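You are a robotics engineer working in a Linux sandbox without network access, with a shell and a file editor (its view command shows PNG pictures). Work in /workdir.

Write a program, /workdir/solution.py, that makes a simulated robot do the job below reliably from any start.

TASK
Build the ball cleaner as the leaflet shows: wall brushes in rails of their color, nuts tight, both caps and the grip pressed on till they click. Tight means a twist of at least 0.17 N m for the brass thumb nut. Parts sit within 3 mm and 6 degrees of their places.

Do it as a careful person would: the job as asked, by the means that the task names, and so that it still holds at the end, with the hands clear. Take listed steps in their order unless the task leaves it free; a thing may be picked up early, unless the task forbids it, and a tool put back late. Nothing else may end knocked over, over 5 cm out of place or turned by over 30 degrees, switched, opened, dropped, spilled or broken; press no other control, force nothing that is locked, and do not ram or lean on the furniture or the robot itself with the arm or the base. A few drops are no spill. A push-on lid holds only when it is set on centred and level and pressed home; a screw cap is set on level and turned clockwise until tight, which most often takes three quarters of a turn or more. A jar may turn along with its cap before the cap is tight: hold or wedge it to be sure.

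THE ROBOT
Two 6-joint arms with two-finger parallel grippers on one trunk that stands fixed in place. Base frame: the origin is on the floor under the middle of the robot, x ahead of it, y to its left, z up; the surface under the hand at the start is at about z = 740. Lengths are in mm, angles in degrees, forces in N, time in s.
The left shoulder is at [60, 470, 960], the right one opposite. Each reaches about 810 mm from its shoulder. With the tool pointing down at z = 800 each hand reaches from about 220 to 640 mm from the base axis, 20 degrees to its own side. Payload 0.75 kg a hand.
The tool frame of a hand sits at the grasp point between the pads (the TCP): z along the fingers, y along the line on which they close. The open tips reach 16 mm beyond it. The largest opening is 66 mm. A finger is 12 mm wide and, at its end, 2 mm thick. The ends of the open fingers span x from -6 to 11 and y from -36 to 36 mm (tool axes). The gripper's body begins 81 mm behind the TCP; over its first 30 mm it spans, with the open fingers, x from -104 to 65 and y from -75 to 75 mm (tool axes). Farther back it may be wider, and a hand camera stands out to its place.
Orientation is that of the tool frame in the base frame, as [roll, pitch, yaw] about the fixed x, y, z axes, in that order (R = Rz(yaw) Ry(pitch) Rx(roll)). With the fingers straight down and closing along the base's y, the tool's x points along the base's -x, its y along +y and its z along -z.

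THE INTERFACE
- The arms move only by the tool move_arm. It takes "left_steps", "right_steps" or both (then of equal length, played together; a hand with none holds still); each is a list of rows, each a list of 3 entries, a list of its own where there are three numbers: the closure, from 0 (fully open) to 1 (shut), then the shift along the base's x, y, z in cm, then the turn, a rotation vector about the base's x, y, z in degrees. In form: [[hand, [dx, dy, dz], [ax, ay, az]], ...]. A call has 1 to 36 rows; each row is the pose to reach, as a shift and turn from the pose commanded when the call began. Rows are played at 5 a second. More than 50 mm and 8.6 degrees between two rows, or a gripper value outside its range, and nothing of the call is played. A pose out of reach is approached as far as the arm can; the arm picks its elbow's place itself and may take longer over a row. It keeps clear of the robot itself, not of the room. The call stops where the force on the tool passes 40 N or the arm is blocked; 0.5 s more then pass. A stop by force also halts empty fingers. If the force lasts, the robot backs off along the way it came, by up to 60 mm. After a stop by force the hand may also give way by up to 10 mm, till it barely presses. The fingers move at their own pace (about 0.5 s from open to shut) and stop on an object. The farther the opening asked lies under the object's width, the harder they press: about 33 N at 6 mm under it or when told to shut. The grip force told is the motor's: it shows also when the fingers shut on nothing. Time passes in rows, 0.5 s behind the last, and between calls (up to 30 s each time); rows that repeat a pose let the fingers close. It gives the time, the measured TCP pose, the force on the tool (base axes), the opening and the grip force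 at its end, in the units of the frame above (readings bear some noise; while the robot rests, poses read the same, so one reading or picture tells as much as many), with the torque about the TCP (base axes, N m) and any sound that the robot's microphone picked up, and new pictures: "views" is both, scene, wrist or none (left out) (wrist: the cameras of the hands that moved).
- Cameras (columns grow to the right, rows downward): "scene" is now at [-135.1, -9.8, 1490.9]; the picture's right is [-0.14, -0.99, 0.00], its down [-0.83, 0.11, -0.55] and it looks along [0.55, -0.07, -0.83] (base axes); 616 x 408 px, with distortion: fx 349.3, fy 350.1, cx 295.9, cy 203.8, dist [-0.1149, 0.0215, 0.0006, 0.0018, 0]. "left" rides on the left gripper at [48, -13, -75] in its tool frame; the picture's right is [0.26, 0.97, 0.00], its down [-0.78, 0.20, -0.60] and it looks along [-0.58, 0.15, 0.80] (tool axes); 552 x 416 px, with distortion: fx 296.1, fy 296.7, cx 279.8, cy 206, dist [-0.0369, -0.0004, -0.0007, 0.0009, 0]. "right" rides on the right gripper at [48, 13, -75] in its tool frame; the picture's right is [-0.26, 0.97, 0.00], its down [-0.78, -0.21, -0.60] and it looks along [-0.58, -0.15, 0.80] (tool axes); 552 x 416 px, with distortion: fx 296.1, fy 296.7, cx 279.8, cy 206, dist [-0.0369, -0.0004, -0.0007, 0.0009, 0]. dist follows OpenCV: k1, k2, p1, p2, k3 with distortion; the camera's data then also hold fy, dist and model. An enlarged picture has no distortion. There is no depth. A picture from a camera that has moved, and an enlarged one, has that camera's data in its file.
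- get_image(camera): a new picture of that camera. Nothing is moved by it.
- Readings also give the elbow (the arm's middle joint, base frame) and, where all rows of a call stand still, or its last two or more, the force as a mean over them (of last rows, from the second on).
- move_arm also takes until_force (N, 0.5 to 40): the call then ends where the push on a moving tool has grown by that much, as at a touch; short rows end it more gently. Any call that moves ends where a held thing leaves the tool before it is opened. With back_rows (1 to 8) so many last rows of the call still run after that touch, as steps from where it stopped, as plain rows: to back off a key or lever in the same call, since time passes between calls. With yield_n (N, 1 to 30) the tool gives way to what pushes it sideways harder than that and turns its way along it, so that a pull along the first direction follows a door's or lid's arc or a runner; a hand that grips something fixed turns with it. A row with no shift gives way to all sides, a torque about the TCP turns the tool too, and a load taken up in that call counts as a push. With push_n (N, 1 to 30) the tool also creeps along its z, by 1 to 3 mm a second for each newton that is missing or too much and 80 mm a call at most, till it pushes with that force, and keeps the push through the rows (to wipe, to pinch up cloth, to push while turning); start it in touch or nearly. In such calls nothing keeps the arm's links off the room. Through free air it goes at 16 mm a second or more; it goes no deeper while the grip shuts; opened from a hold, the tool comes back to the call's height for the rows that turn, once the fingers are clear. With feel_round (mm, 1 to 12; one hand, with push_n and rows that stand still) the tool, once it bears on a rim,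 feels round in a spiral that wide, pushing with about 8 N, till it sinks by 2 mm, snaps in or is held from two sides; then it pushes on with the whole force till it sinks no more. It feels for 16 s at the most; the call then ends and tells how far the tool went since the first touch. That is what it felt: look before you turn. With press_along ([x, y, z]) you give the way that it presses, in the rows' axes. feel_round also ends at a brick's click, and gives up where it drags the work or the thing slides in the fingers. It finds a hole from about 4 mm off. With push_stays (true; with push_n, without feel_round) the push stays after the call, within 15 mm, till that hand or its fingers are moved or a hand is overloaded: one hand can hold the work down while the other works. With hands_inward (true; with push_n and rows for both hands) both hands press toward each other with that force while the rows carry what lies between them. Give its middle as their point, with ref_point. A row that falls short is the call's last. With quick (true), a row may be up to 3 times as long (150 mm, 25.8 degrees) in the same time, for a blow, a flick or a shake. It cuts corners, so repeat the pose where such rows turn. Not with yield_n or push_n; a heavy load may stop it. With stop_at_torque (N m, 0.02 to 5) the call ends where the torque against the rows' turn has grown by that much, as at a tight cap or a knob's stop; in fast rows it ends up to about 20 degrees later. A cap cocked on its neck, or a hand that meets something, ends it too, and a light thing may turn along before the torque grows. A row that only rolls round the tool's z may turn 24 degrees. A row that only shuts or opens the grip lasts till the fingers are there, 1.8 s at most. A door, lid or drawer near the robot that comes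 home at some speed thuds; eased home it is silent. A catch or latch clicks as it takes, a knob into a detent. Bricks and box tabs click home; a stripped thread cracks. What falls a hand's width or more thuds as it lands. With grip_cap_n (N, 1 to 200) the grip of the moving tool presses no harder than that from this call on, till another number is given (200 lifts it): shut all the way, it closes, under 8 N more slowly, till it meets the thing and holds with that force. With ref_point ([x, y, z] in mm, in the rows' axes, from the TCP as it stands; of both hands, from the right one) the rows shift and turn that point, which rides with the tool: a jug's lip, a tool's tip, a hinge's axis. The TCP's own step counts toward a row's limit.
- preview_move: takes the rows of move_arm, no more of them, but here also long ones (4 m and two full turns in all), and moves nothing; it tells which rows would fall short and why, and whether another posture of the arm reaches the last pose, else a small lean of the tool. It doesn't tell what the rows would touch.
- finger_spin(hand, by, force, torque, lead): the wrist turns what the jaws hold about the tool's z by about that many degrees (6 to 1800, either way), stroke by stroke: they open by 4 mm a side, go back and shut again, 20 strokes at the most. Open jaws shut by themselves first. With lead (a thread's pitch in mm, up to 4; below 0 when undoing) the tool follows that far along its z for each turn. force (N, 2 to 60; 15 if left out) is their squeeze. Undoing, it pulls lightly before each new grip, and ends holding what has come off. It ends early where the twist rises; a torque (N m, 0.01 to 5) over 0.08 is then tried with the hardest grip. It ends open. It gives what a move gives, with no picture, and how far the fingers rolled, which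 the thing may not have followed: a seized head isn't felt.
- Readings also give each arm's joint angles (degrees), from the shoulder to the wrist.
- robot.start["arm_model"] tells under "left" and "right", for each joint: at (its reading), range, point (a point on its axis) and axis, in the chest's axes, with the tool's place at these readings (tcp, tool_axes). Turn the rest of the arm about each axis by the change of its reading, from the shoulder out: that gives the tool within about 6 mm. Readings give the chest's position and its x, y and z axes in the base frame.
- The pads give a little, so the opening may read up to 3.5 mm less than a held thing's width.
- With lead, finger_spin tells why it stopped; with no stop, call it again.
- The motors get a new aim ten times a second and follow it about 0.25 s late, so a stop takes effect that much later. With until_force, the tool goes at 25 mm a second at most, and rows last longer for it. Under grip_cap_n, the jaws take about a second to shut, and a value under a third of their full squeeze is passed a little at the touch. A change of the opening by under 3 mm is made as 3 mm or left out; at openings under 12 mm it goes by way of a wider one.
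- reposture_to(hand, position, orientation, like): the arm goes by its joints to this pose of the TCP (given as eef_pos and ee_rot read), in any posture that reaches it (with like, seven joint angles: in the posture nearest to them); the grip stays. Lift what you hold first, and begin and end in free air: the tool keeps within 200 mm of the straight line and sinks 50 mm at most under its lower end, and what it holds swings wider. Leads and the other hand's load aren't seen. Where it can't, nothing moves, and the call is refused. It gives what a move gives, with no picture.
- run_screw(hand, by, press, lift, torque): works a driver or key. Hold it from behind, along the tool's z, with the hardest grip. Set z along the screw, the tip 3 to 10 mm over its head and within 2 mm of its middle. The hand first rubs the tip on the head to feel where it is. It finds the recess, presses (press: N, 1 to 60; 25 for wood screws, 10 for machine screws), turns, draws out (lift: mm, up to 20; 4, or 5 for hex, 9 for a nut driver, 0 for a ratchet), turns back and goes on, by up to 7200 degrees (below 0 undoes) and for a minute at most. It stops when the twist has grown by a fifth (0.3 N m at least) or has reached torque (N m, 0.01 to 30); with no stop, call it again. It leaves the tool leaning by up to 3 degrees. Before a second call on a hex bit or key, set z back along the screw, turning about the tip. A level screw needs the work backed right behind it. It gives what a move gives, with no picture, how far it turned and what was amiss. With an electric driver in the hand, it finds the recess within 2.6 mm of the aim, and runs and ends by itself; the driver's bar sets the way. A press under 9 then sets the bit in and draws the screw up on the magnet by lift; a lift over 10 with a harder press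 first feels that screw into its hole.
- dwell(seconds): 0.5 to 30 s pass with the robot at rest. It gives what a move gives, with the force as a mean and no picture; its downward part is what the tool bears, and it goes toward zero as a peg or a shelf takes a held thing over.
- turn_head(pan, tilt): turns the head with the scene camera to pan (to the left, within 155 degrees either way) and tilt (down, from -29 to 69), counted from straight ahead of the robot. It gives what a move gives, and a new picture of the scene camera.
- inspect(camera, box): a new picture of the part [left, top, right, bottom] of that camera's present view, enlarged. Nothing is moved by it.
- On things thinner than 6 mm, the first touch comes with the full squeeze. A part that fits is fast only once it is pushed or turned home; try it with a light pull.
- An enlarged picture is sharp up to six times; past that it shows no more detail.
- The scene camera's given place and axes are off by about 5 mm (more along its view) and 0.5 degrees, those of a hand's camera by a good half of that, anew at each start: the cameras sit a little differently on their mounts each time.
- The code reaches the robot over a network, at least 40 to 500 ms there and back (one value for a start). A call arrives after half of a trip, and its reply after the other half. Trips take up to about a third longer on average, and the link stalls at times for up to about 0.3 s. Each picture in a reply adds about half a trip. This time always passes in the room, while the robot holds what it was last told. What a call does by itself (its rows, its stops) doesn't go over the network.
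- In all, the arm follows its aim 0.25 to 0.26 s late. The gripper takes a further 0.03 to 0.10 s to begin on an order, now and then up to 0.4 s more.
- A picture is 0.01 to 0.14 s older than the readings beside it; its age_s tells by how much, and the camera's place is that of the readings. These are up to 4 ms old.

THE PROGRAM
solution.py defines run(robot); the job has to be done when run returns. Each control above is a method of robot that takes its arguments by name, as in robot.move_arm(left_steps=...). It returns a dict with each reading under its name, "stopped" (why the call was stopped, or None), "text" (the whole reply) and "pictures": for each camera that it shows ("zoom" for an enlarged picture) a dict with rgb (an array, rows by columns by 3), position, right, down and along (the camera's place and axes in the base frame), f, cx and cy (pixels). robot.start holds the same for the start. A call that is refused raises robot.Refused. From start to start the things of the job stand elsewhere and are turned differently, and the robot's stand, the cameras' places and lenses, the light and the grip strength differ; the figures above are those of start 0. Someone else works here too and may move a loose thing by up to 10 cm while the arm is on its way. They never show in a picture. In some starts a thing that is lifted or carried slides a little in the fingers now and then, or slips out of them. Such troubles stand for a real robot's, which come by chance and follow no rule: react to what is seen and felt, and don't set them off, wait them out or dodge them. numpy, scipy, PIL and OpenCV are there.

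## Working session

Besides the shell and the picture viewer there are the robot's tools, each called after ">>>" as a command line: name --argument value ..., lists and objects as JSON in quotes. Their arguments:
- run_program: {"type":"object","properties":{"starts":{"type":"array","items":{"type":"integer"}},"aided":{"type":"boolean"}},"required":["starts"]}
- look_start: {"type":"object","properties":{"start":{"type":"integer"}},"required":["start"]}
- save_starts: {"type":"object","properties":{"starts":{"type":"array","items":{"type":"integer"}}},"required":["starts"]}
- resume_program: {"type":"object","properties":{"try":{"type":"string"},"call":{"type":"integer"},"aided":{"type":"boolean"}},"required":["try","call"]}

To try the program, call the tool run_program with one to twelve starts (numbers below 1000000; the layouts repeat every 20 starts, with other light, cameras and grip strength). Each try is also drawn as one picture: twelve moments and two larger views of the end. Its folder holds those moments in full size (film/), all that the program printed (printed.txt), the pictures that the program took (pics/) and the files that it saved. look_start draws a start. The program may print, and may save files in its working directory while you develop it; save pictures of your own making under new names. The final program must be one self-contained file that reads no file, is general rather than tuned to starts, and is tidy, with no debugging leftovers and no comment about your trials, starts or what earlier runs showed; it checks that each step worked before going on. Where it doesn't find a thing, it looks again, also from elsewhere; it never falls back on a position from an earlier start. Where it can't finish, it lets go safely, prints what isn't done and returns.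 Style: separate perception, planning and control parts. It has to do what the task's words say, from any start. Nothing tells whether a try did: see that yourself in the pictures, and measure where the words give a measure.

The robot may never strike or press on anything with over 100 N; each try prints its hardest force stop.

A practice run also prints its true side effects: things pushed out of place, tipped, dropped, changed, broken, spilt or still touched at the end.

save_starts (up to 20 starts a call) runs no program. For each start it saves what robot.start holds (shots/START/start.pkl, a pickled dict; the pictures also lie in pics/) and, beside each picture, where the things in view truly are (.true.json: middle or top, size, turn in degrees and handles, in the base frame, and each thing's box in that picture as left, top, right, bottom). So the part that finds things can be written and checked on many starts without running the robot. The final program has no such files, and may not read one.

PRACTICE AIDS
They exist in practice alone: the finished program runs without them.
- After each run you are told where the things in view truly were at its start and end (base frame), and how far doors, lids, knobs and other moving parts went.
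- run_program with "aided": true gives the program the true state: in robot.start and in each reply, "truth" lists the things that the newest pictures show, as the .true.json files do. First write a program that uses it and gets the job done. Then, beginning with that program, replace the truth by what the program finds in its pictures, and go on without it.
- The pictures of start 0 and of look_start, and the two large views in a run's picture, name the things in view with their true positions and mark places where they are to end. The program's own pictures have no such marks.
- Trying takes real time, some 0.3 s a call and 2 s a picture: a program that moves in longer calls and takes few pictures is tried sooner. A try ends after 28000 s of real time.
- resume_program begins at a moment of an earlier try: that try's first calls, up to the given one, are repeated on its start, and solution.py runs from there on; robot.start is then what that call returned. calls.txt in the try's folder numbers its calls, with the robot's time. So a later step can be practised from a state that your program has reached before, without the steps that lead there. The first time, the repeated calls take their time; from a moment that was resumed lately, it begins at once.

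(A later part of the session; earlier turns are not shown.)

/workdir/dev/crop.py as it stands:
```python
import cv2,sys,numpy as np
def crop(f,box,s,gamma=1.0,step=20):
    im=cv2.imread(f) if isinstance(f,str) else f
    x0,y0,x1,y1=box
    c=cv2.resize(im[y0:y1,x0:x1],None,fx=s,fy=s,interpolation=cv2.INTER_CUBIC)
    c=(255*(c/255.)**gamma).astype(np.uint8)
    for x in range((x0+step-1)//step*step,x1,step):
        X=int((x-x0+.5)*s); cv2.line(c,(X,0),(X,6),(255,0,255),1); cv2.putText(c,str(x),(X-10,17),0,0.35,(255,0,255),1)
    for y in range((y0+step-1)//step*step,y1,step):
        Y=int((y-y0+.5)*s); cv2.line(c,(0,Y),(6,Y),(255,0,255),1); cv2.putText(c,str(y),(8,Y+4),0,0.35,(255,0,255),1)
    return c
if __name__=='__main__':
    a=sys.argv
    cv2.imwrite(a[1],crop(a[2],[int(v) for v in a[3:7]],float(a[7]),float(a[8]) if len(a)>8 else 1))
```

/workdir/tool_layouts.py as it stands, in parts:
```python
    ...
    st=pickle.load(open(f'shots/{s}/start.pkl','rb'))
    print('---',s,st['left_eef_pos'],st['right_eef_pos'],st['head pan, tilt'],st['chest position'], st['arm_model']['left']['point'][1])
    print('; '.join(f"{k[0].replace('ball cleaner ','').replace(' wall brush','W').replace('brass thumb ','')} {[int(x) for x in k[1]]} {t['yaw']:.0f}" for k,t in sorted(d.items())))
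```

View /tmp/a.png

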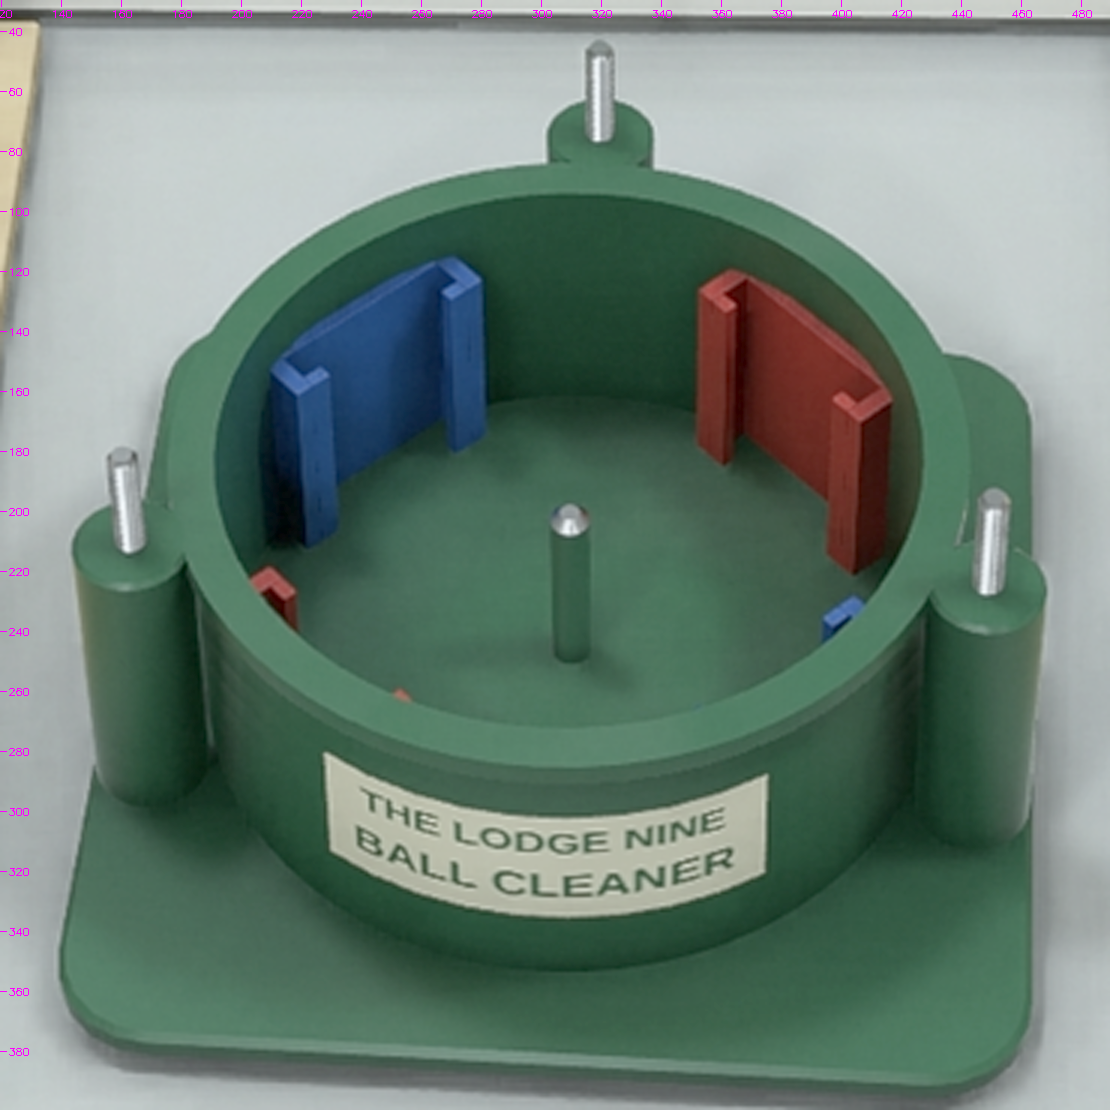

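View /tmp/b.png

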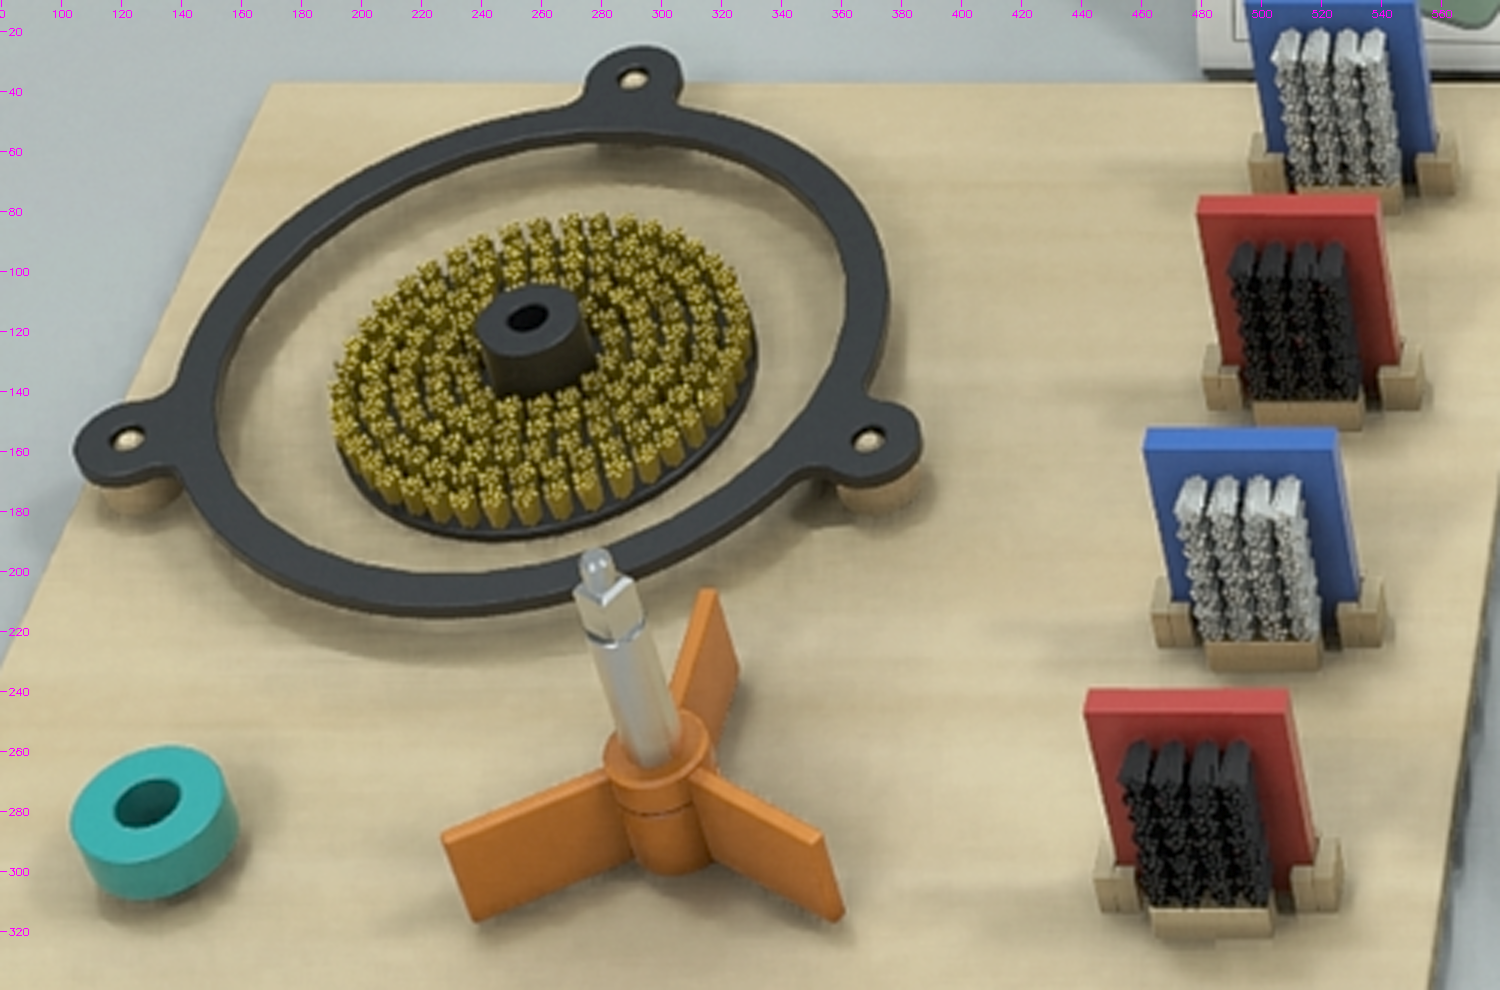

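```bash
cd /workdir; mkdir -p src; cat > src/a_geometry.py <<'EOF'
"""Builds the ball cleaner from its leaflet with two soft arms and three cameras.

Lengths are in mm, angles in degrees, and poses are 4 x 4 matrices in the base frame.
"""
from collections import namedtuple

import cv2
import numpy as np
from scipy.spatial import ConvexHull
from scipy.spatial.transform import Rotation

# =============================================================================
# Geometry: poses and solid shapes
# =============================================================================


def turn(vector):
    """Rotation matrix of a rotation vector."""
    return cv2.Rodrigues(np.radians(np.asarray(vector, float)))[0]


def turn_vector(rotation):
    return Rotation.from_matrix(rotation).as_rotvec(degrees=True)


def pose(position=(0, 0, 0), rotation=None):
    matrix = np.eye(4)
    matrix[:3, 3] = position
    if rotation is not None:
        matrix[:3, :3] = rotation
    return matrix


def upright(x=0.0, y=0.0, z=0.0, yaw=0.0):
    return pose((x, y, z), turn((0, 0, yaw)))


def inverse(matrix):
    return pose(-matrix[:3, :3].T @ matrix[:3, 3], matrix[:3, :3].T)


def apply(matrix, points):
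    return np.asarray(points, float) @ matrix[:3, :3].T + matrix[:3, 3]


def twist_pose(twist):
    """Pose of six numbers: a shift and a rotation vector."""
    return pose(twist[:3], turn(twist[3:]))


def pose_twist(matrix):
    return np.r_[matrix[:3, 3], turn_vector(matrix[:3, :3])]


def adjoint(matrix):
    """Takes a small twist of the frame `matrix` to the frame that it is given in."""
    rotation = matrix[:3, :3]
    result = np.kron(np.eye(2), rotation)
    result[:3, 3:] = np.radians(np.cross(matrix[:3, 3], rotation.T).T)
    return result


def spread(*sigmas):
    """Covariance of independent errors."""
    return np.diag(np.square(np.array(sigmas, float)))


def yaw_of(matrix):
    return np.degrees(np.arctan2(matrix[1, 0] - matrix[0, 1], matrix[0, 0] + matrix[1, 1]))


def tilt_of(matrix):
    return np.degrees(np.arccos(np.clip(matrix[2, 2], -1, 1)))


def wrap(angle, period=360.0):
    return (angle + period / 2) % period - period / 2


def polar(radius, angle):
    return radius * np.cos(np.radians(angle)), radius * np.sin(np.radians(angle))


def along(start, end, step):
    """Evenly spaced points inside a line, with its direction at each."""
    start, end = np.asarray(start, float), np.asarray(end, float)
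    length = np.linalg.norm(end - start)
    count = max(1, round(length / step))
    points = start + np.outer((np.arange(count) + 0.5) / count, end - start)
    return points, np.tile((end - start) / length, (count, 1))


UP = np.array([0.0, 0.0, 1.0])


class Round:
    """An upright cylinder or cone; without a colour it is a hole."""

    def __init__(self, radius, low, high, colour=None, at=(0, 0), top_radius=None, edges=True):
        self.radii = (radius, radius if top_radius is None else top_radius)
        self.low, self.high, self.colour, self.edges = low, high, colour, edges
        self.at = np.array(at, float)
        self.bounds = (np.r_[self.at - max(self.radii), low], np.r_[self.at + max(self.radii), high])

    def radius_at(self, z):
        return np.interp(z, (self.low, self.high), self.radii)

    def holds(self, x, y, z):
        near = np.hypot(x - self.at[0], y - self.at[1]) <= self.radius_at(z)
        return near & (z >= self.low) & (z <= self.high)

    def corners(self, step):
        """Points on its edges, each with the normals of the two faces that meet there."""
        for z, radius in zip((self.low, self.high), self.radii):
            count = max(12, round(2 * np.pi * radius / step))
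            out = np.c_[(*polar(1, np.arange(count) * 360 / count), np.zeros(count))]
            yield np.r_[self.at, z] + radius * out, out, np.tile(UP, (count, 1))

    def flanks(self, step):
        """Points on its axis with their radii, from which its outline is found."""
        points = along((*self.at, self.low), (*self.at, self.high), step)[0]
        return np.c_[points, self.radius_at(points[:, 2])]


class Prism:
    """An upright prism on a convex outline; without a colour it is a hole."""

    def __init__(self, outline, low, high, colour=None, edges=True):
        outline = np.array(outline, float)
        self.outline = outline[ConvexHull(outline).vertices]
        self.low, self.high, self.colour, self.edges = low, high, colour, edges
        sides = np.roll(self.outline, -1, axis=0) - self.outline
        self.normals = np.c_[sides[:, 1], -sides[:, 0], np.zeros(len(sides))]
        self.normals /= np.linalg.norm(self.normals, axis=1, keepdims=True)
        self.bounds = (np.r_[outline.min(0), low], np.r_[outline.max(0), high])

    def holds(self, x, y, z):
        within = True
        for corner, normal in zip(self.outline, self.normals):
            within = within & ((x - corner[0]) * normal[0] + (y - corner[1]) * normal[1] <= 0)
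        return within & (z >= self.low) & (z <= self.high)

    def corners(self, step):
        for i, (corner, normal) in enumerate(zip(self.outline, self.normals)):
            following = self.outline[(i + 1) % len(self.outline)]
            lines = [((*corner, z), (*following, z), UP) for z in (self.low, self.high)]
            if normal @ self.normals[i - 1] < 0.6:
                lines.append(((*corner, self.low), (*corner, self.high), self.normals[i - 1]))
            for start, end, other in lines:
                points = along(start, end, step)[0]
                yield points, np.tile(normal, (len(points), 1)), np.tile(other, (len(points), 1))

    def flanks(self, step):
        return np.zeros((0, 4))


def block(xs, ys, zs, colour=None, yaw=0.0, edges=True):
    outline = np.array([(x, y) for x in xs for y in ys], float) @ turn((0, 0, yaw))[:2, :2].T
    return Prism(outline, *zs, colour, edges)


def rounded(circles, low, high, colour):
    """A prism drawn tight round some circles, each given as (x, y, radius)."""
    angles = np.arange(0, 360, 15)
    outline = np.vstack([np.c_[polar(radius, angles)] + (x, y) for x, y, radius in circles])
    return Prism(outline, low, high, colour)


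class Model:
    """A part made of shapes, added or cut away in their order, with points on its edges."""

    def __init__(self, shapes, step=2.5, cell=0.5):
        self.shapes, self.cell = shapes, cell
        solids = [shape for shape in shapes if shape.colour]
        self.low = np.min([shape.bounds[0] for shape in solids], axis=0)
        self.high = np.max([shape.bounds[1] for shape in solids], axis=0)
        self.step, self._cells = step, None
        drawn = [shape for shape in shapes if shape.edges]
        found = [corner for shape in drawn for corner in shape.corners(step)]
        points, first, second = (np.vstack(column) for column in zip(*found))
        filled = sum(self.holds(points + 0.2 * (a * first + b * second)).astype(int)
                     for a in (-1, 1) for b in (-1, 1))
        real = filled % 2 == 1
        self.points, self.tangents = points[real], np.cross(first, second)[real]
        self.flanks = np.vstack([np.zeros((0, 4))] + [s.flanks(step) for s in drawn if s.colour])

    def shape_at(self, points):
        """Index of the shape that fills each point, or -1."""
        index = np.full(len(points), -1)
        for i, shape in enumerate(self.shapes):
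            index[shape.holds(*points.T)] = i if shape.colour else -1
        return index

    def holds(self, points):
        return self.shape_at(points) >= 0

    @property
    def cells(self):
        """The part as a grid of shape numbers (0 is empty), to trace lines of sight through."""
        if self._cells is None:
            axes = [np.arange(a + self.cell / 2, b, self.cell) for a, b in zip(self.low, self.high)]
            self._cells = np.zeros([len(axis) for axis in axes], np.uint8)
            for i, shape in enumerate(self.shapes):
                box = tuple(slice(*np.searchsorted(axis, ends))
                            for axis, ends in zip(axes, zip(*shape.bounds)))
                within = shape.holds(*np.ix_(*(axis[span] for axis, span in zip(axes, box))))
                self._cells[box][within] = i + 1 if shape.colour else 0
        return self._cells

    def edges(self, eye):
        """Edge points and their directions, with the outlines of round sides as seen from `eye`."""
        centres, radii = self.flanks[:, :3], self.flanks[:, 3]
        toward = eye[:2] - centres[:, :2]
        bearing = np.degrees(np.arctan2(toward[:, 1], toward[:, 0]))
        half = np.degrees(np.arccos(np.minimum(radii / np.linalg.norm(toward, axis=1), 1)))
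        points = [self.points]
        for side in (-1, 1):
            out = np.c_[(*polar(1, bearing + side * half), np.zeros(len(radii)))]
            rim = centres + out * radii[:, None]
            points.append(rim[~self.holds(rim + 0.3 * out) & self.holds(rim - 0.3 * out)])
        points = np.vstack(points)
        return points, np.vstack([self.tangents, np.tile(UP, (len(points) - len(self.points), 1))])

    def trace(self, starts, ends):
        """Shape numbers met along straight lines, one row for each line."""
        span = ends - starts
        span[np.abs(span) < 1e-9] = 1e-9
        a, b = (self.low - starts) / span, (self.high - starts) / span
        enter = np.maximum(np.minimum(a, b).max(1), 0)
        leave = np.minimum(np.maximum(a, b).min(1), 1)
        crossing = enter < leave
        if not crossing.any():
            return np.zeros((len(starts), 1), np.uint8)
        first = (starts + enter[:, None] * span - self.low)[crossing] / self.cell
        inside = ((leave - enter)[:, None] * span)[crossing] / self.cell
        count = int(np.linalg.norm(inside, axis=1).max() / 1.5) + 1
        shares = (np.arange(count, dtype=np.float32) + 0.5) / count
        index = tuple(np.clip((first[:, k, None] + inside[:, k, None] * shares).astype(int), 0, size - 1)
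                      for k, size in enumerate(self.cells.shape))
        met = np.zeros((len(starts), count), np.uint8)
        met[crossing] = self.cells[index]
        return met

    def hides(self, points, eye):
        toward = eye - points
        starts = points + 3 * self.cell * toward / np.linalg.norm(toward, axis=1, keepdims=True)
        return np.count_nonzero(self.trace(starts, np.tile(eye, (len(points), 1))), axis=1) > 1


class Wedge:
    """A convex lump of the robot: it hides what lies behind it and has a few sharp edges."""

    def __init__(self, vertices, lines=()):
        self.planes = ConvexHull(np.array(vertices, float)).equations
        sampled = [along(start, end, 1.5) for start, end in lines]
        self.points = np.vstack([np.zeros((0, 3))] + [points for points, _ in sampled])
        self.tangents = np.vstack([np.zeros((0, 3))] + [tangents for _, tangents in sampled])

    def edges(self, eye):
        return self.points, self.tangents

    def hides(self, points, eye):
        height = points @ self.planes[:, :3].T + self.planes[:, 3]
        rate = (eye - points) @ self.planes[:, :3].T
        crossing = -height / np.where(np.abs(rate) < 1e-9, 1e-9, rate)
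        enter = np.where(rate < 0, crossing, 0).max(1)
        leave = np.where(rate >= 0, crossing, 1).min(1)
        return np.maximum(enter, 0) < leave


EOF
cat > dev/dims.py <<'EOF'
D=dict(
 base=95,base_r=18,base_h=8,rim_o=79,rim_i=70,rim_h=80,wall_o=77,lip=5,boss_r=11,boss_h=80,stud_R=88,stud_a=110,stud_r=3,stud_h=103,post_r=4,post_h=52,
 rail_b=66.5,rail_f=59,rail_t=3,rail_w=21,rail_s=3,rail_l=16,rail_h=56,
 fb_r=47,fb_h=4,fb_br=45,fb_bh=13,hub_r=11,hub_h=24,hub_i=4.8,
 wb_w=20,wb_t=3,wb_h=60,wb_bw=12,wb_b0=4,wb_b1=48,
 ro_r=10,ro_h=30,pad_R=45,pad_t=2,pad_0=2,pad_1=27,sh_r=6,sh_h=66,sq=4.5,sq_h=78,pin_r=3,pin_h=88,
 ring_o=79,ring_i=69,ring_h=5,ear_r=11,ear_i=4.2,
 lid_r=79,lid_h=5,lid_i=9.5,port_x=-42,port_o=25,port_i=21.5,port_h=17,
 bu_r=15,bu_0=5,bu_h=19,bu_n=8.5,bu_i=6.6,
 nut_r=12.5,nut_0=6,nut_h=17,nut_n=7,
 cap_r=29,cap_h=13,sc_r=10.5,sc_h=15.5,
 cr_r=12,cr_r2=9,cr_L=62,cr_h=8,cr_sq=5,cr_p=4,cr_ph=36,
 gr_r=11,gr_R=12.5,gr_0=28,gr_h=38,
 bx=142,by=160,bh=9,
 # positions on the boards
 Lx=572,Ly=295,Rx=572,Ry=-290,wbx=465,rox=478,roy=300,crx=465,cry=-245.5)
def models(d):
    d=type('D',(),d); M={}
    studs=[polar(d.stud_R,a) for a in (0,d.stud_a,-d.stud_a)]
    c=d.base-d.base_r
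    s=[rounded([(x,y,d.base_r) for x in(-c,c) for y in(-c,c)],0,d.base_h,'green'),
       Round(d.wall_o,d.base_h,d.rim_h-d.lip,'green'),Round(d.rim_o,d.rim_h-d.lip,d.rim_h,'green'),Round(d.rim_i,d.base_h,d.rim_h),Round(d.post_r,d.base_h,d.post_h,'green')]
    for at in studs: s+=[Round(d.boss_r,d.base_h,d.boss_h,'green',at),Round(d.stud_r,d.boss_h,d.stud_h-1.5,'steel',at),Round(d.stud_r,d.stud_h-1.5,d.stud_h,'steel',at,top_radius=d.stud_r-1.2)]
    for a,col in((45,'blue'),(135,'red'),(-135,'blue'),(-45,'red')):
        z=(d.base_h,d.rail_h)
        s+=[block((d.rail_f-d.rail_t,d.rail_b+2),(-d.rail_w-d.rail_s,d.rail_w+d.rail_s),z,col,a),block((d.rail_f,d.rail_b),(-d.rail_w,d.rail_w),z,None,a),block((d.rail_f-d.rail_t-1,d.rail_f+1),(-d.rail_l,d.rail_l),z,None,a)]
    M['tub']=Model(s,3,1)
    M['floor']=Model([Round(d.fb_r,0,d.fb_h,'black'),Round(d.fb_br,d.fb_h,d.fb_bh,'yellow',edges=False),Round(d.hub_r,d.fb_h,d.hub_h,'black'),Round(d.hub_i,0,d.hub_h)])
    M['wall']=Model([block((-d.wb_t,d.wb_t),(-d.wb_w,d.wb_w),(0,d.wb_h),'red'),block((-13,-d.wb_t),(-d.wb_bw,d.wb_bw),(d.wb_b0,d.wb_b1),'black',edges=False)])
    M['rotor']=Model([Round(d.ro_r,0,d.ro_h,'orange')]+[block((0,d.pad_R),(-d.pad_t,d.pad_t),(d.pad_0,d.pad_1),'orange',a) for a in(60,180,-60)]+[Round(d.sh_r,d.ro_h,d.sh_h,'steel'),block((-d.sq,d.sq),(-d.sq,d.sq),(d.sh_h,d.sq_h),'steel'),Round(d.pin_r,d.sq_h,d.pin_h,'steel')])
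    def ears(h,col): return [x for at in studs for x in (Round(d.ear_r,0,h,col,at),Round(d.ear_i,0,h,None,at))]
    M['ring']=Model([Round(d.ring_o,0,d.ring_h,'black'),Round(d.ring_i,0,d.ring_h)]+ears(d.ring_h,'black'),3)
    M['lid']=Model([Round(d.lid_r,0,d.lid_h,'cream'),Round(d.lid_i,0,d.lid_h),Round(d.port_o,d.lid_h,d.port_h,'cream',(d.port_x,0)),Round(d.port_i,0,d.port_h,None,(d.port_x,0))]+ears(d.lid_h,'cream'),3)
    M['bush']=Model([Round(d.bu_n,0,d.bu_0,'teal'),Round(d.bu_r,d.bu_0,d.bu_h,'teal'),Round(d.bu_i,0,d.bu_h)])
    M['nut']=Model([Round(d.nut_n,0,d.nut_0,'brass'),Round(d.nut_r,d.nut_0,d.nut_h,'brass')])
    M['cap']=Model([Round(d.cap_r,0,d.cap_h,'green')])
    M['scap']=Model([Round(d.sc_r,0,d.sc_h,'black')])
    M['crank']=Model([rounded([(0,0,d.cr_r),(0,-d.cr_L,d.cr_r2)],0,d.cr_h,'steel'),block((-d.cr_sq,d.cr_sq),(-d.cr_sq,d.cr_sq),(0,d.cr_h)),Round(d.cr_p,d.cr_h,d.cr_ph,'steel',(0,-d.cr_L))])
    M['grip']=Model([Round(d.gr_r,0,d.gr_0,'red'),Round(d.gr_R,d.gr_0,d.gr_h,'red')])
    M['board']=Model([block((-d.bx,d.bx),(-d.by,d.by),(0,d.bh),'wood')],6,1.5)
    return M
def layout(d):
    d=type('D',(),d)
    L=[('board',upright(d.Lx,d.Ly,740)),('floor',upright(605,362,749)),('ring',upright(605,362,761)),('rotor',upright(d.rox,d.roy,749,60)),('bush',upright(472,405,749))]+[('wall',upright(d.wbx+70*i,185,749)) for i in range(4)]
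    R=[('board',upright(d.Rx,d.Ry,740)),('lid',upright(605,-342,761)),('crank',upright(d.crx,d.cry,749)),('cap',upright(472,-168,749)),('scap',upright(530,-218,749)),('grip',upright(470,-390,749))]+[('nut',upright(545+65*i,-155,749)) for i in range(3)]
    return L,R
EOF
cat > src/c_vision.py <<'EOF'
# =============================================================================
# Perception: fitting the models to pictures
# =============================================================================

Fit = namedtuple("Fit", "pose cov share count")


class Picture:
    """One picture with its lens, the camera's pose as read, and its edges."""

    def __init__(self, data):
        self.rgb = np.asarray(data["rgb"])
        self.focal = np.array([data["f"], data.get("fy") or data["f"]])
        self.centre = np.array([data["cx"], data["cy"]])
        self.dist = np.zeros(5) if data.get("dist") is None else np.asarray(data["dist"], float)
        axes = np.column_stack([data["right"], data["down"], data["along"]])
        self.read = pose(data["position"], Rotation.from_matrix(axes).as_matrix())
        self.size = np.array(self.rgb.shape[1::-1])
        self.smooth = cv2.GaussianBlur(self.rgb.astype(np.float32), (0, 0), 0.7)
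        self.tones = 40 * np.log(self.smooth + 40)
        slopes = [cv2.Sobel(self.tones, cv2.CV_32F, *axis, scale=0.125) for axis in ((1, 0), (0, 1))]
        self.tensor = [(slopes[a] * slopes[b]).sum(2) for a, b in ((0, 0), (0, 1), (1, 1))]
        self.grain = max(0.25, float(np.sqrt(np.percentile((self.tensor[0] + self.tensor[2])[::3, ::3], 50))))
        self._gaps = None

    def project(self, points):
        x, y = (points[:, :2] / np.maximum(points[:, 2:], 1)).T
        k1, k2, p1, p2, _ = self.dist
        r2 = np.minimum(x * x + y * y, 3.0)
        gain = 1 + r2 * (k1 + r2 * k2)
        bent = np.c_[x * gain + 2 * p1 * x * y + p2 * (r2 + 2 * x * x),
                     y * gain + 2 * p2 * x * y + p1 * (r2 + 2 * y * y)]
        return bent * self.focal + self.centre

    def rays(self, pixels):
        """Directions of some pixels in the camera's frame, at unit depth."""
        lens = np.array([[self.focal[0], 0, self.centre[0]], [0, self.focal[1], self.centre[1]], [0, 0, 1]])
        flat = cv2.undistortPoints(np.asarray(pixels, float).reshape(-1, 1, 2), lens, self.dist)[:, 0]
        return np.c_[flat, np.ones(len(flat))]

    def shows(self, points, margin=3):
        pixels = self.project(points)
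        return (points[:, 2] > 20) & np.all((pixels > margin) & (pixels < self.size - 1 - margin), axis=1)

    @property
    def gaps(self):
        """For eight edge directions, each pixel's distance from the nearest such edge."""
        if self._gaps is None:
            xx, xy, yy = (cv2.GaussianBlur(part, (0, 0), 0.8) for part in self.tensor)
            strength = np.sqrt(np.hypot(xx - yy, 2 * xy))
            angle = 0.5 * np.arctan2(2 * xy, xx - yy)
            slopes = [(100 * strength * f(angle)).astype(np.int16) for f in (np.cos, np.sin)]
            limit = 100 * (0.5 + 1.5 * self.grain)
            edges = cv2.Canny(*slopes, 0.7 * limit, limit, L2gradient=True) > 0
            self._gaps = np.stack([
                cv2.distanceTransform((~(edges & (np.abs(wrap(np.degrees(angle) - 22.5 * k, 180)) < 20)))
                                      .astype(np.uint8), cv2.DIST_L2, 3) for k in range(8)])
        return self._gaps

    def edges_across(self, pixels, normals, reach):
        """Offsets and weights of the five strongest edges on a line across each pixel."""
        steps = np.arange(-reach - 2, reach + 3, dtype=np.float32)
        tones = 0
        for side in (-1.5, 0, 1.5):
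            origins = pixels + side * normals[:, ::-1] * (1, -1)
            xs, ys = ((origins[:, k, None] + normals[:, k, None] * steps).astype(np.float32) for k in (0, 1))
            tones = tones + cv2.remap(self.tones, xs, ys, cv2.INTER_LINEAR, borderMode=cv2.BORDER_REPLICATE)
        slope = np.linalg.norm(tones[:, 2:] - tones[:, :-2], axis=2) / 6
        before, here, after = slope[:, :-2], slope[:, 1:-1], slope[:, 2:]
        peaks = np.where((here > before) & (here >= after), here, 0)
        offsets = steps[2:-2] + 0.5 * (before - after) / np.minimum(before - 2 * here + after, -1e-6)
        best = np.argsort(-peaks, axis=1)[:, :5]
        peaks = np.maximum(np.take_along_axis(peaks, best, 1) - self.grain, 0) ** 2
        weights = peaks / (peaks + (0.4 + self.grain) ** 2) * (peaks / (peaks[:, :1] + 1e-9)) ** 0.15
        return np.where(peaks > 0, np.take_along_axis(offsets, best, 1), 99), weights


class Outline:
    """The edge points of a rigid group of models that a camera sees.

    `members` are (model, pose in the group) and `blockers` are (model, pose in the camera's frame).
    """

    def __init__(self, picture, members, placed, blockers=(), limit=700):
        self.picture = picture
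        eye = inverse(placed)[:3, 3]
        points, tangents = [], []
        for model, where in members:
            own_points, own_tangents = model.edges(apply(inverse(where), eye))
            points.append(apply(where, own_points))
            tangents.append(own_tangents @ where[:3, :3].T)
        points, tangents = np.vstack(points), np.vstack(tangents)
        seen = np.flatnonzero(picture.shows(apply(placed, points)))
        seen = seen[thinned(len(seen), 2 * limit)]
        hiding = [member for member in members if isinstance(member[0], Model)]
        for model, where in hiding + [(model, inverse(placed) @ at) for model, at in blockers]:
            if len(seen):
                local = inverse(where)
                seen = seen[~model.hides(apply(local, points[seen]), apply(local, eye))]
        seen = seen[thinned(len(seen), limit)]
        self.points, self.tangents = points[seen], tangents[seen]

    def __len__(self):
        return len(self.points)

    def view(self, placed):
        """Pixels, edge normals, and the pixels' motion for each unit of twist."""
        spots = apply(placed, self.points)
        pixels = self.picture.project(spots)
        by_shift = np.stack([self.picture.project(spots + 0.01 * axis) - pixels
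                             for axis in placed[:3, :3].T], axis=2) / 0.01
        by_turn = np.radians(np.cross(self.points[:, None], by_shift))
        runs = np.einsum("nij,nj->ni", by_shift, self.tangents)
        normals = runs[:, ::-1] * (1, -1) / (np.linalg.norm(runs, axis=1, keepdims=True) + 1e-9)
        return pixels, normals, np.concatenate([by_shift, by_turn], axis=2)


def thinned(count, limit):
    """Indices of at most `limit` of `count` things, spread over all of them."""
    return np.sort(np.random.default_rng(0).permutation(count)[:limit])


def search(outline, placed, cov, keep=4):
    """Draws poses from the prior and returns the few whose edges lie nearest to the picture's."""
    picture, random = outline.picture, np.random.default_rng(0)
    pixels, normals, motion = (part[thinned(len(outline), 200)] for part in outline.view(placed))
    root = np.linalg.cholesky(cov)
    motion = (motion @ root).astype(np.float32)
    scatter = np.sqrt(np.square(motion).sum((1, 2)).mean())
    direction = np.round(np.degrees(np.arctan2(normals[:, 1], normals[:, 0])) / 22.5).astype(int) % 8

    def cost(draws, slack):
        spots = pixels[:, :, None] + motion @ draws.T.astype(np.float32) + 0.5
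        xs, ys = (np.clip(spots[:, k].astype(int), 0, picture.size[k] - 1) for k in (0, 1))
        gaps = np.minimum(picture.gaps[direction[:, None], ys, xs] / slack, 1)
        return gaps.mean(0) + 0.004 * np.square(draws).sum(1)

    def distinct(draws, costs, count, apart):
        order = np.argsort(costs)[:400]
        draws, shifts = draws[order], motion[::10] @ draws[order].T
        free, chosen = np.ones(len(draws), bool), []
        while free.any() and len(chosen) < count:
            chosen.append(np.argmax(free))
            free &= np.sqrt(np.square(shifts - shifts[..., chosen[-1], None]).sum(1).mean(0)) > apart
        return draws[chosen]

    draws = 1.3 * random.standard_normal((2500, 6))
    draws[0] = 0
    slack = max(3.0, 0.35 * scatter)
    seeds = distinct(draws, cost(draws, slack), 10, 0.7 * slack)
    stiffness = np.einsum("nij,nik->jk", motion, motion) / len(motion)
    while True:
        step = np.linalg.cholesky(np.linalg.inv(stiffness / (0.3 * slack) ** 2 + 4 * np.eye(6)))
        slack = max(2.5, 0.75 * slack)
        draws = seeds[:, None] + random.standard_normal((len(seeds), 80, 6)) @ step.T
        draws[:, 0] = seeds
        costs = cost(draws.reshape(-1, 6), slack).reshape(len(seeds), -1)
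        seeds = draws[np.arange(len(seeds)), costs.argmin(1)]
        if slack == 2.5:
            return [root @ seed for seed in distinct(seeds, costs.min(1), keep, 2.0)]


def refine(outline, prior, cov, twist, windows=(2.5, 1.8, 1.2, 0.9)):
    """Pulls the outline onto the nearest edges; returns the twist, its information and the support."""
    stiffness = np.linalg.inv(cov)
    for window in windows:
        pixels, normals, motion = outline.view(prior @ twist_pose(twist))
        offsets, strengths = outline.picture.edges_across(pixels, normals, int(3 * window) + 1)
        rows = np.einsum("ni,nij->nj", normals, motion)
        worth = min(1.0, 60 / len(outline)) / 0.6 ** 2
        change = np.zeros(6)
        for _ in range(4):
            nearness = strengths * np.exp(-0.5 * np.square((offsets - (rows @ change)[:, None]) / window))
            weights = worth * nearness / (nearness.sum(1, keepdims=True) + 0.15)
            information = rows.T @ (rows * weights.sum(1, keepdims=True))
            pull = rows.T @ (weights * offsets).sum(1)
            change = np.linalg.solve(information + stiffness, pull - stiffness @ twist)
        twist = twist + change
    return twist, information, float(nearness.max(1).mean())


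def fit(picture, members, prior, cov, blockers=()):
    """The pose of a group of models in the camera's frame, from a prior with its covariance.

    The result's share tells how much of the outline lies on edges of the picture.
    """
    outline = Outline(picture, members, prior, blockers)
    if len(outline) < 12:
        return Fit(prior, cov, 0.0, len(outline))
    stiffness = np.linalg.inv(cov)
    tries = [refine(outline, prior, cov, seed) for seed in [np.zeros(6)] + search(outline, prior, cov)]
    twist = max(tries, key=lambda found: found[2] - 0.004 * found[0] @ stiffness @ found[0])[0]
    outline = Outline(picture, members, prior @ twist_pose(twist), blockers)
    if len(outline) < 12:
        return Fit(prior, cov, 0.0, len(outline))
    twist, information, share = refine(outline, prior, cov, twist, (1.8, 1.2, 0.9, 0.9))
    return Fit(prior @ twist_pose(twist), np.linalg.inv(information + stiffness), share, len(outline))


EOF
cat > dev/util.py <<'EOF'
import json,pickle,glob,time,sys,os
np.set_printoptions(precision=2,suppress=True,linewidth=170)
def load(f):
    j=json.load(open(f[:-4]+'.json')); j['rgb']=cv2.imread(f)[:,:,::-1].copy(); return Picture(j)
def draw(pic,items,scale=2,box=None,gamma=0.8):
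    im=(255*(pic.rgb[:,:,::-1]/255.)**gamma).astype(np.uint8)
    x0,y0,x1,y1=box or (0,0,*pic.size)
    im=cv2.resize(im[y0:y1,x0:x1],None,fx=scale,fy=scale,interpolation=cv2.INTER_CUBIC)
    for members,T,bl,col in items:
        o=Outline(pic,members,T,bl,limit=3000)
        for u,v in pic.project(apply(T,o.points)):
            cv2.circle(im,(int(((u-x0+.5)*scale-.5)*4),int(((v-y0+.5)*scale-.5)*4)),4,col,-1,cv2.LINE_AA,2)
    return im
def ground(pic,C,uv,z):
    d=pic.rays([uv])[0]@C[:3,:3].T; return C[:3,3]+d*(z-C[2,3])/d[2]
def camcov(Tcb,st,sr):
    A=adjoint(inverse(Tcb)); return A@spread(st,st,st,sr,sr,sr)@A.T
EOF
cat > dev/m1.py <<'EOF'
for f in('src/a_geometry.py','src/c_vision.py','dev/util.py','dev/dims.py'): exec(open(f).read())
t=time.time(); M=models(D); L,R=layout(D); print(time.time()-t)
ims=[]
for f,G,T in(('012',[('tub',np.eye(4))],upright(513,11,740,-4)),('013',L,np.eye(4)),('014',R,np.eye(4))):
    pic=load(f'runs/003_start0/pics/{f}_zoom.png'); mem=[(M[n],p) for n,p in G]
    pr=inverse(pic.read)@T; t=time.time()
    r=fit(pic,mem,pr,camcov(pr,4,.4)); print(f,r.share,r.count,time.time()-t,pose_twist(inverse(pic.read)@T@inverse(r.pose)))
    ims.append(draw(pic,[(mem,r.pose,(),(255,0,255))],1.6))
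cv2.imwrite('/tmp/a.png',np.vstack(ims))
EOF
python3 dev/m1.py
```

```text
0.0227048397064209
012 0.5447653586154102 694 0.12114238739013672 [-0.92 -6.5  -0.99  0.19  0.38  0.05]
013 0.5785438375958862 700 0.10559654235839844 [ 1.32 -4.43  0.36  0.23  0.24 -0.03]
014 0.47472085671414754 700 0.09265542030334473 [ 3.14 -8.8   2.86 -0.02  0.16  0.01]
```

View /tmp/a.png

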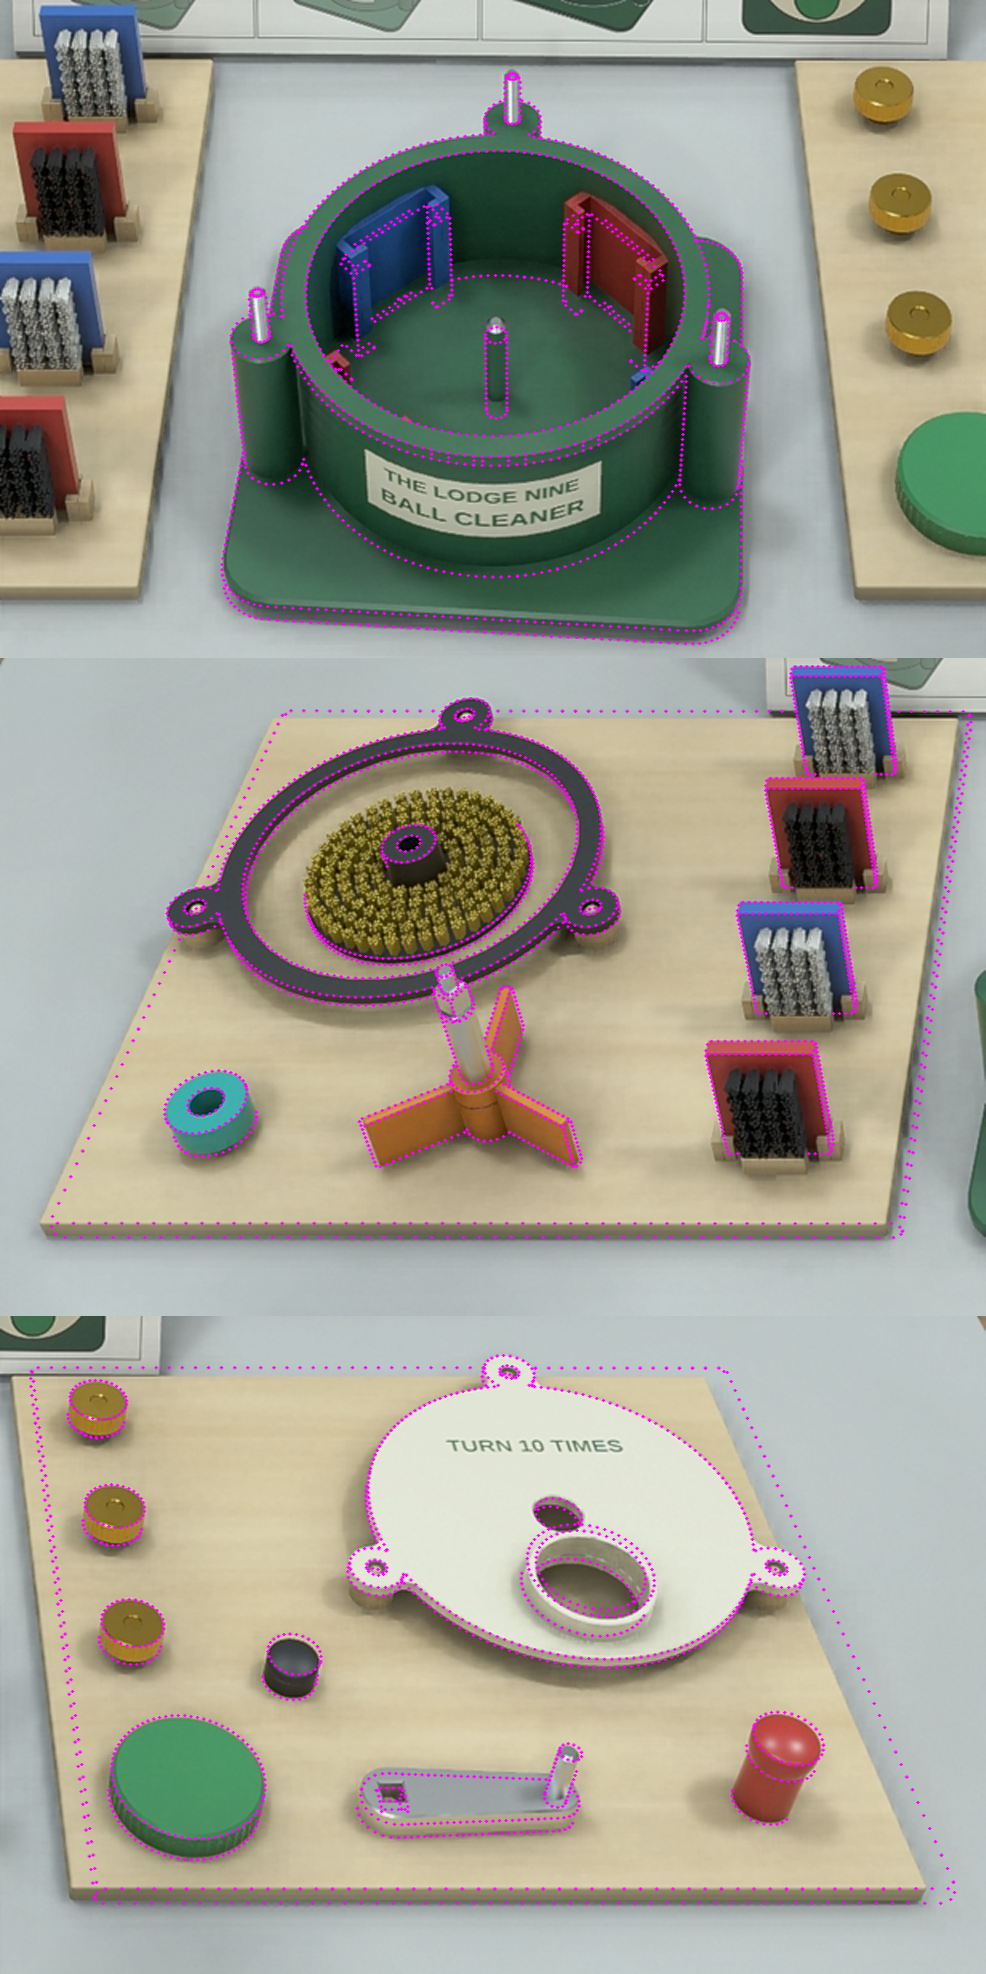

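```bash
cd /workdir; python3 - <<'EOF'
import sys; sys.path.insert(0,'dev')
from crop import crop; import cv2,numpy as np
P='runs/006_start0/pics/'
a=[crop(P+f,(0,100,552,416),1.7,0.45) for f in('013_left.png','015_left.png','016_left.png','017_left.png')]
cv2.imwrite('/tmp/a.png',np.vstack([np.hstack(a[:2]),np.hstack(a[2:])]))
EOF
```

```text
(no output)
```

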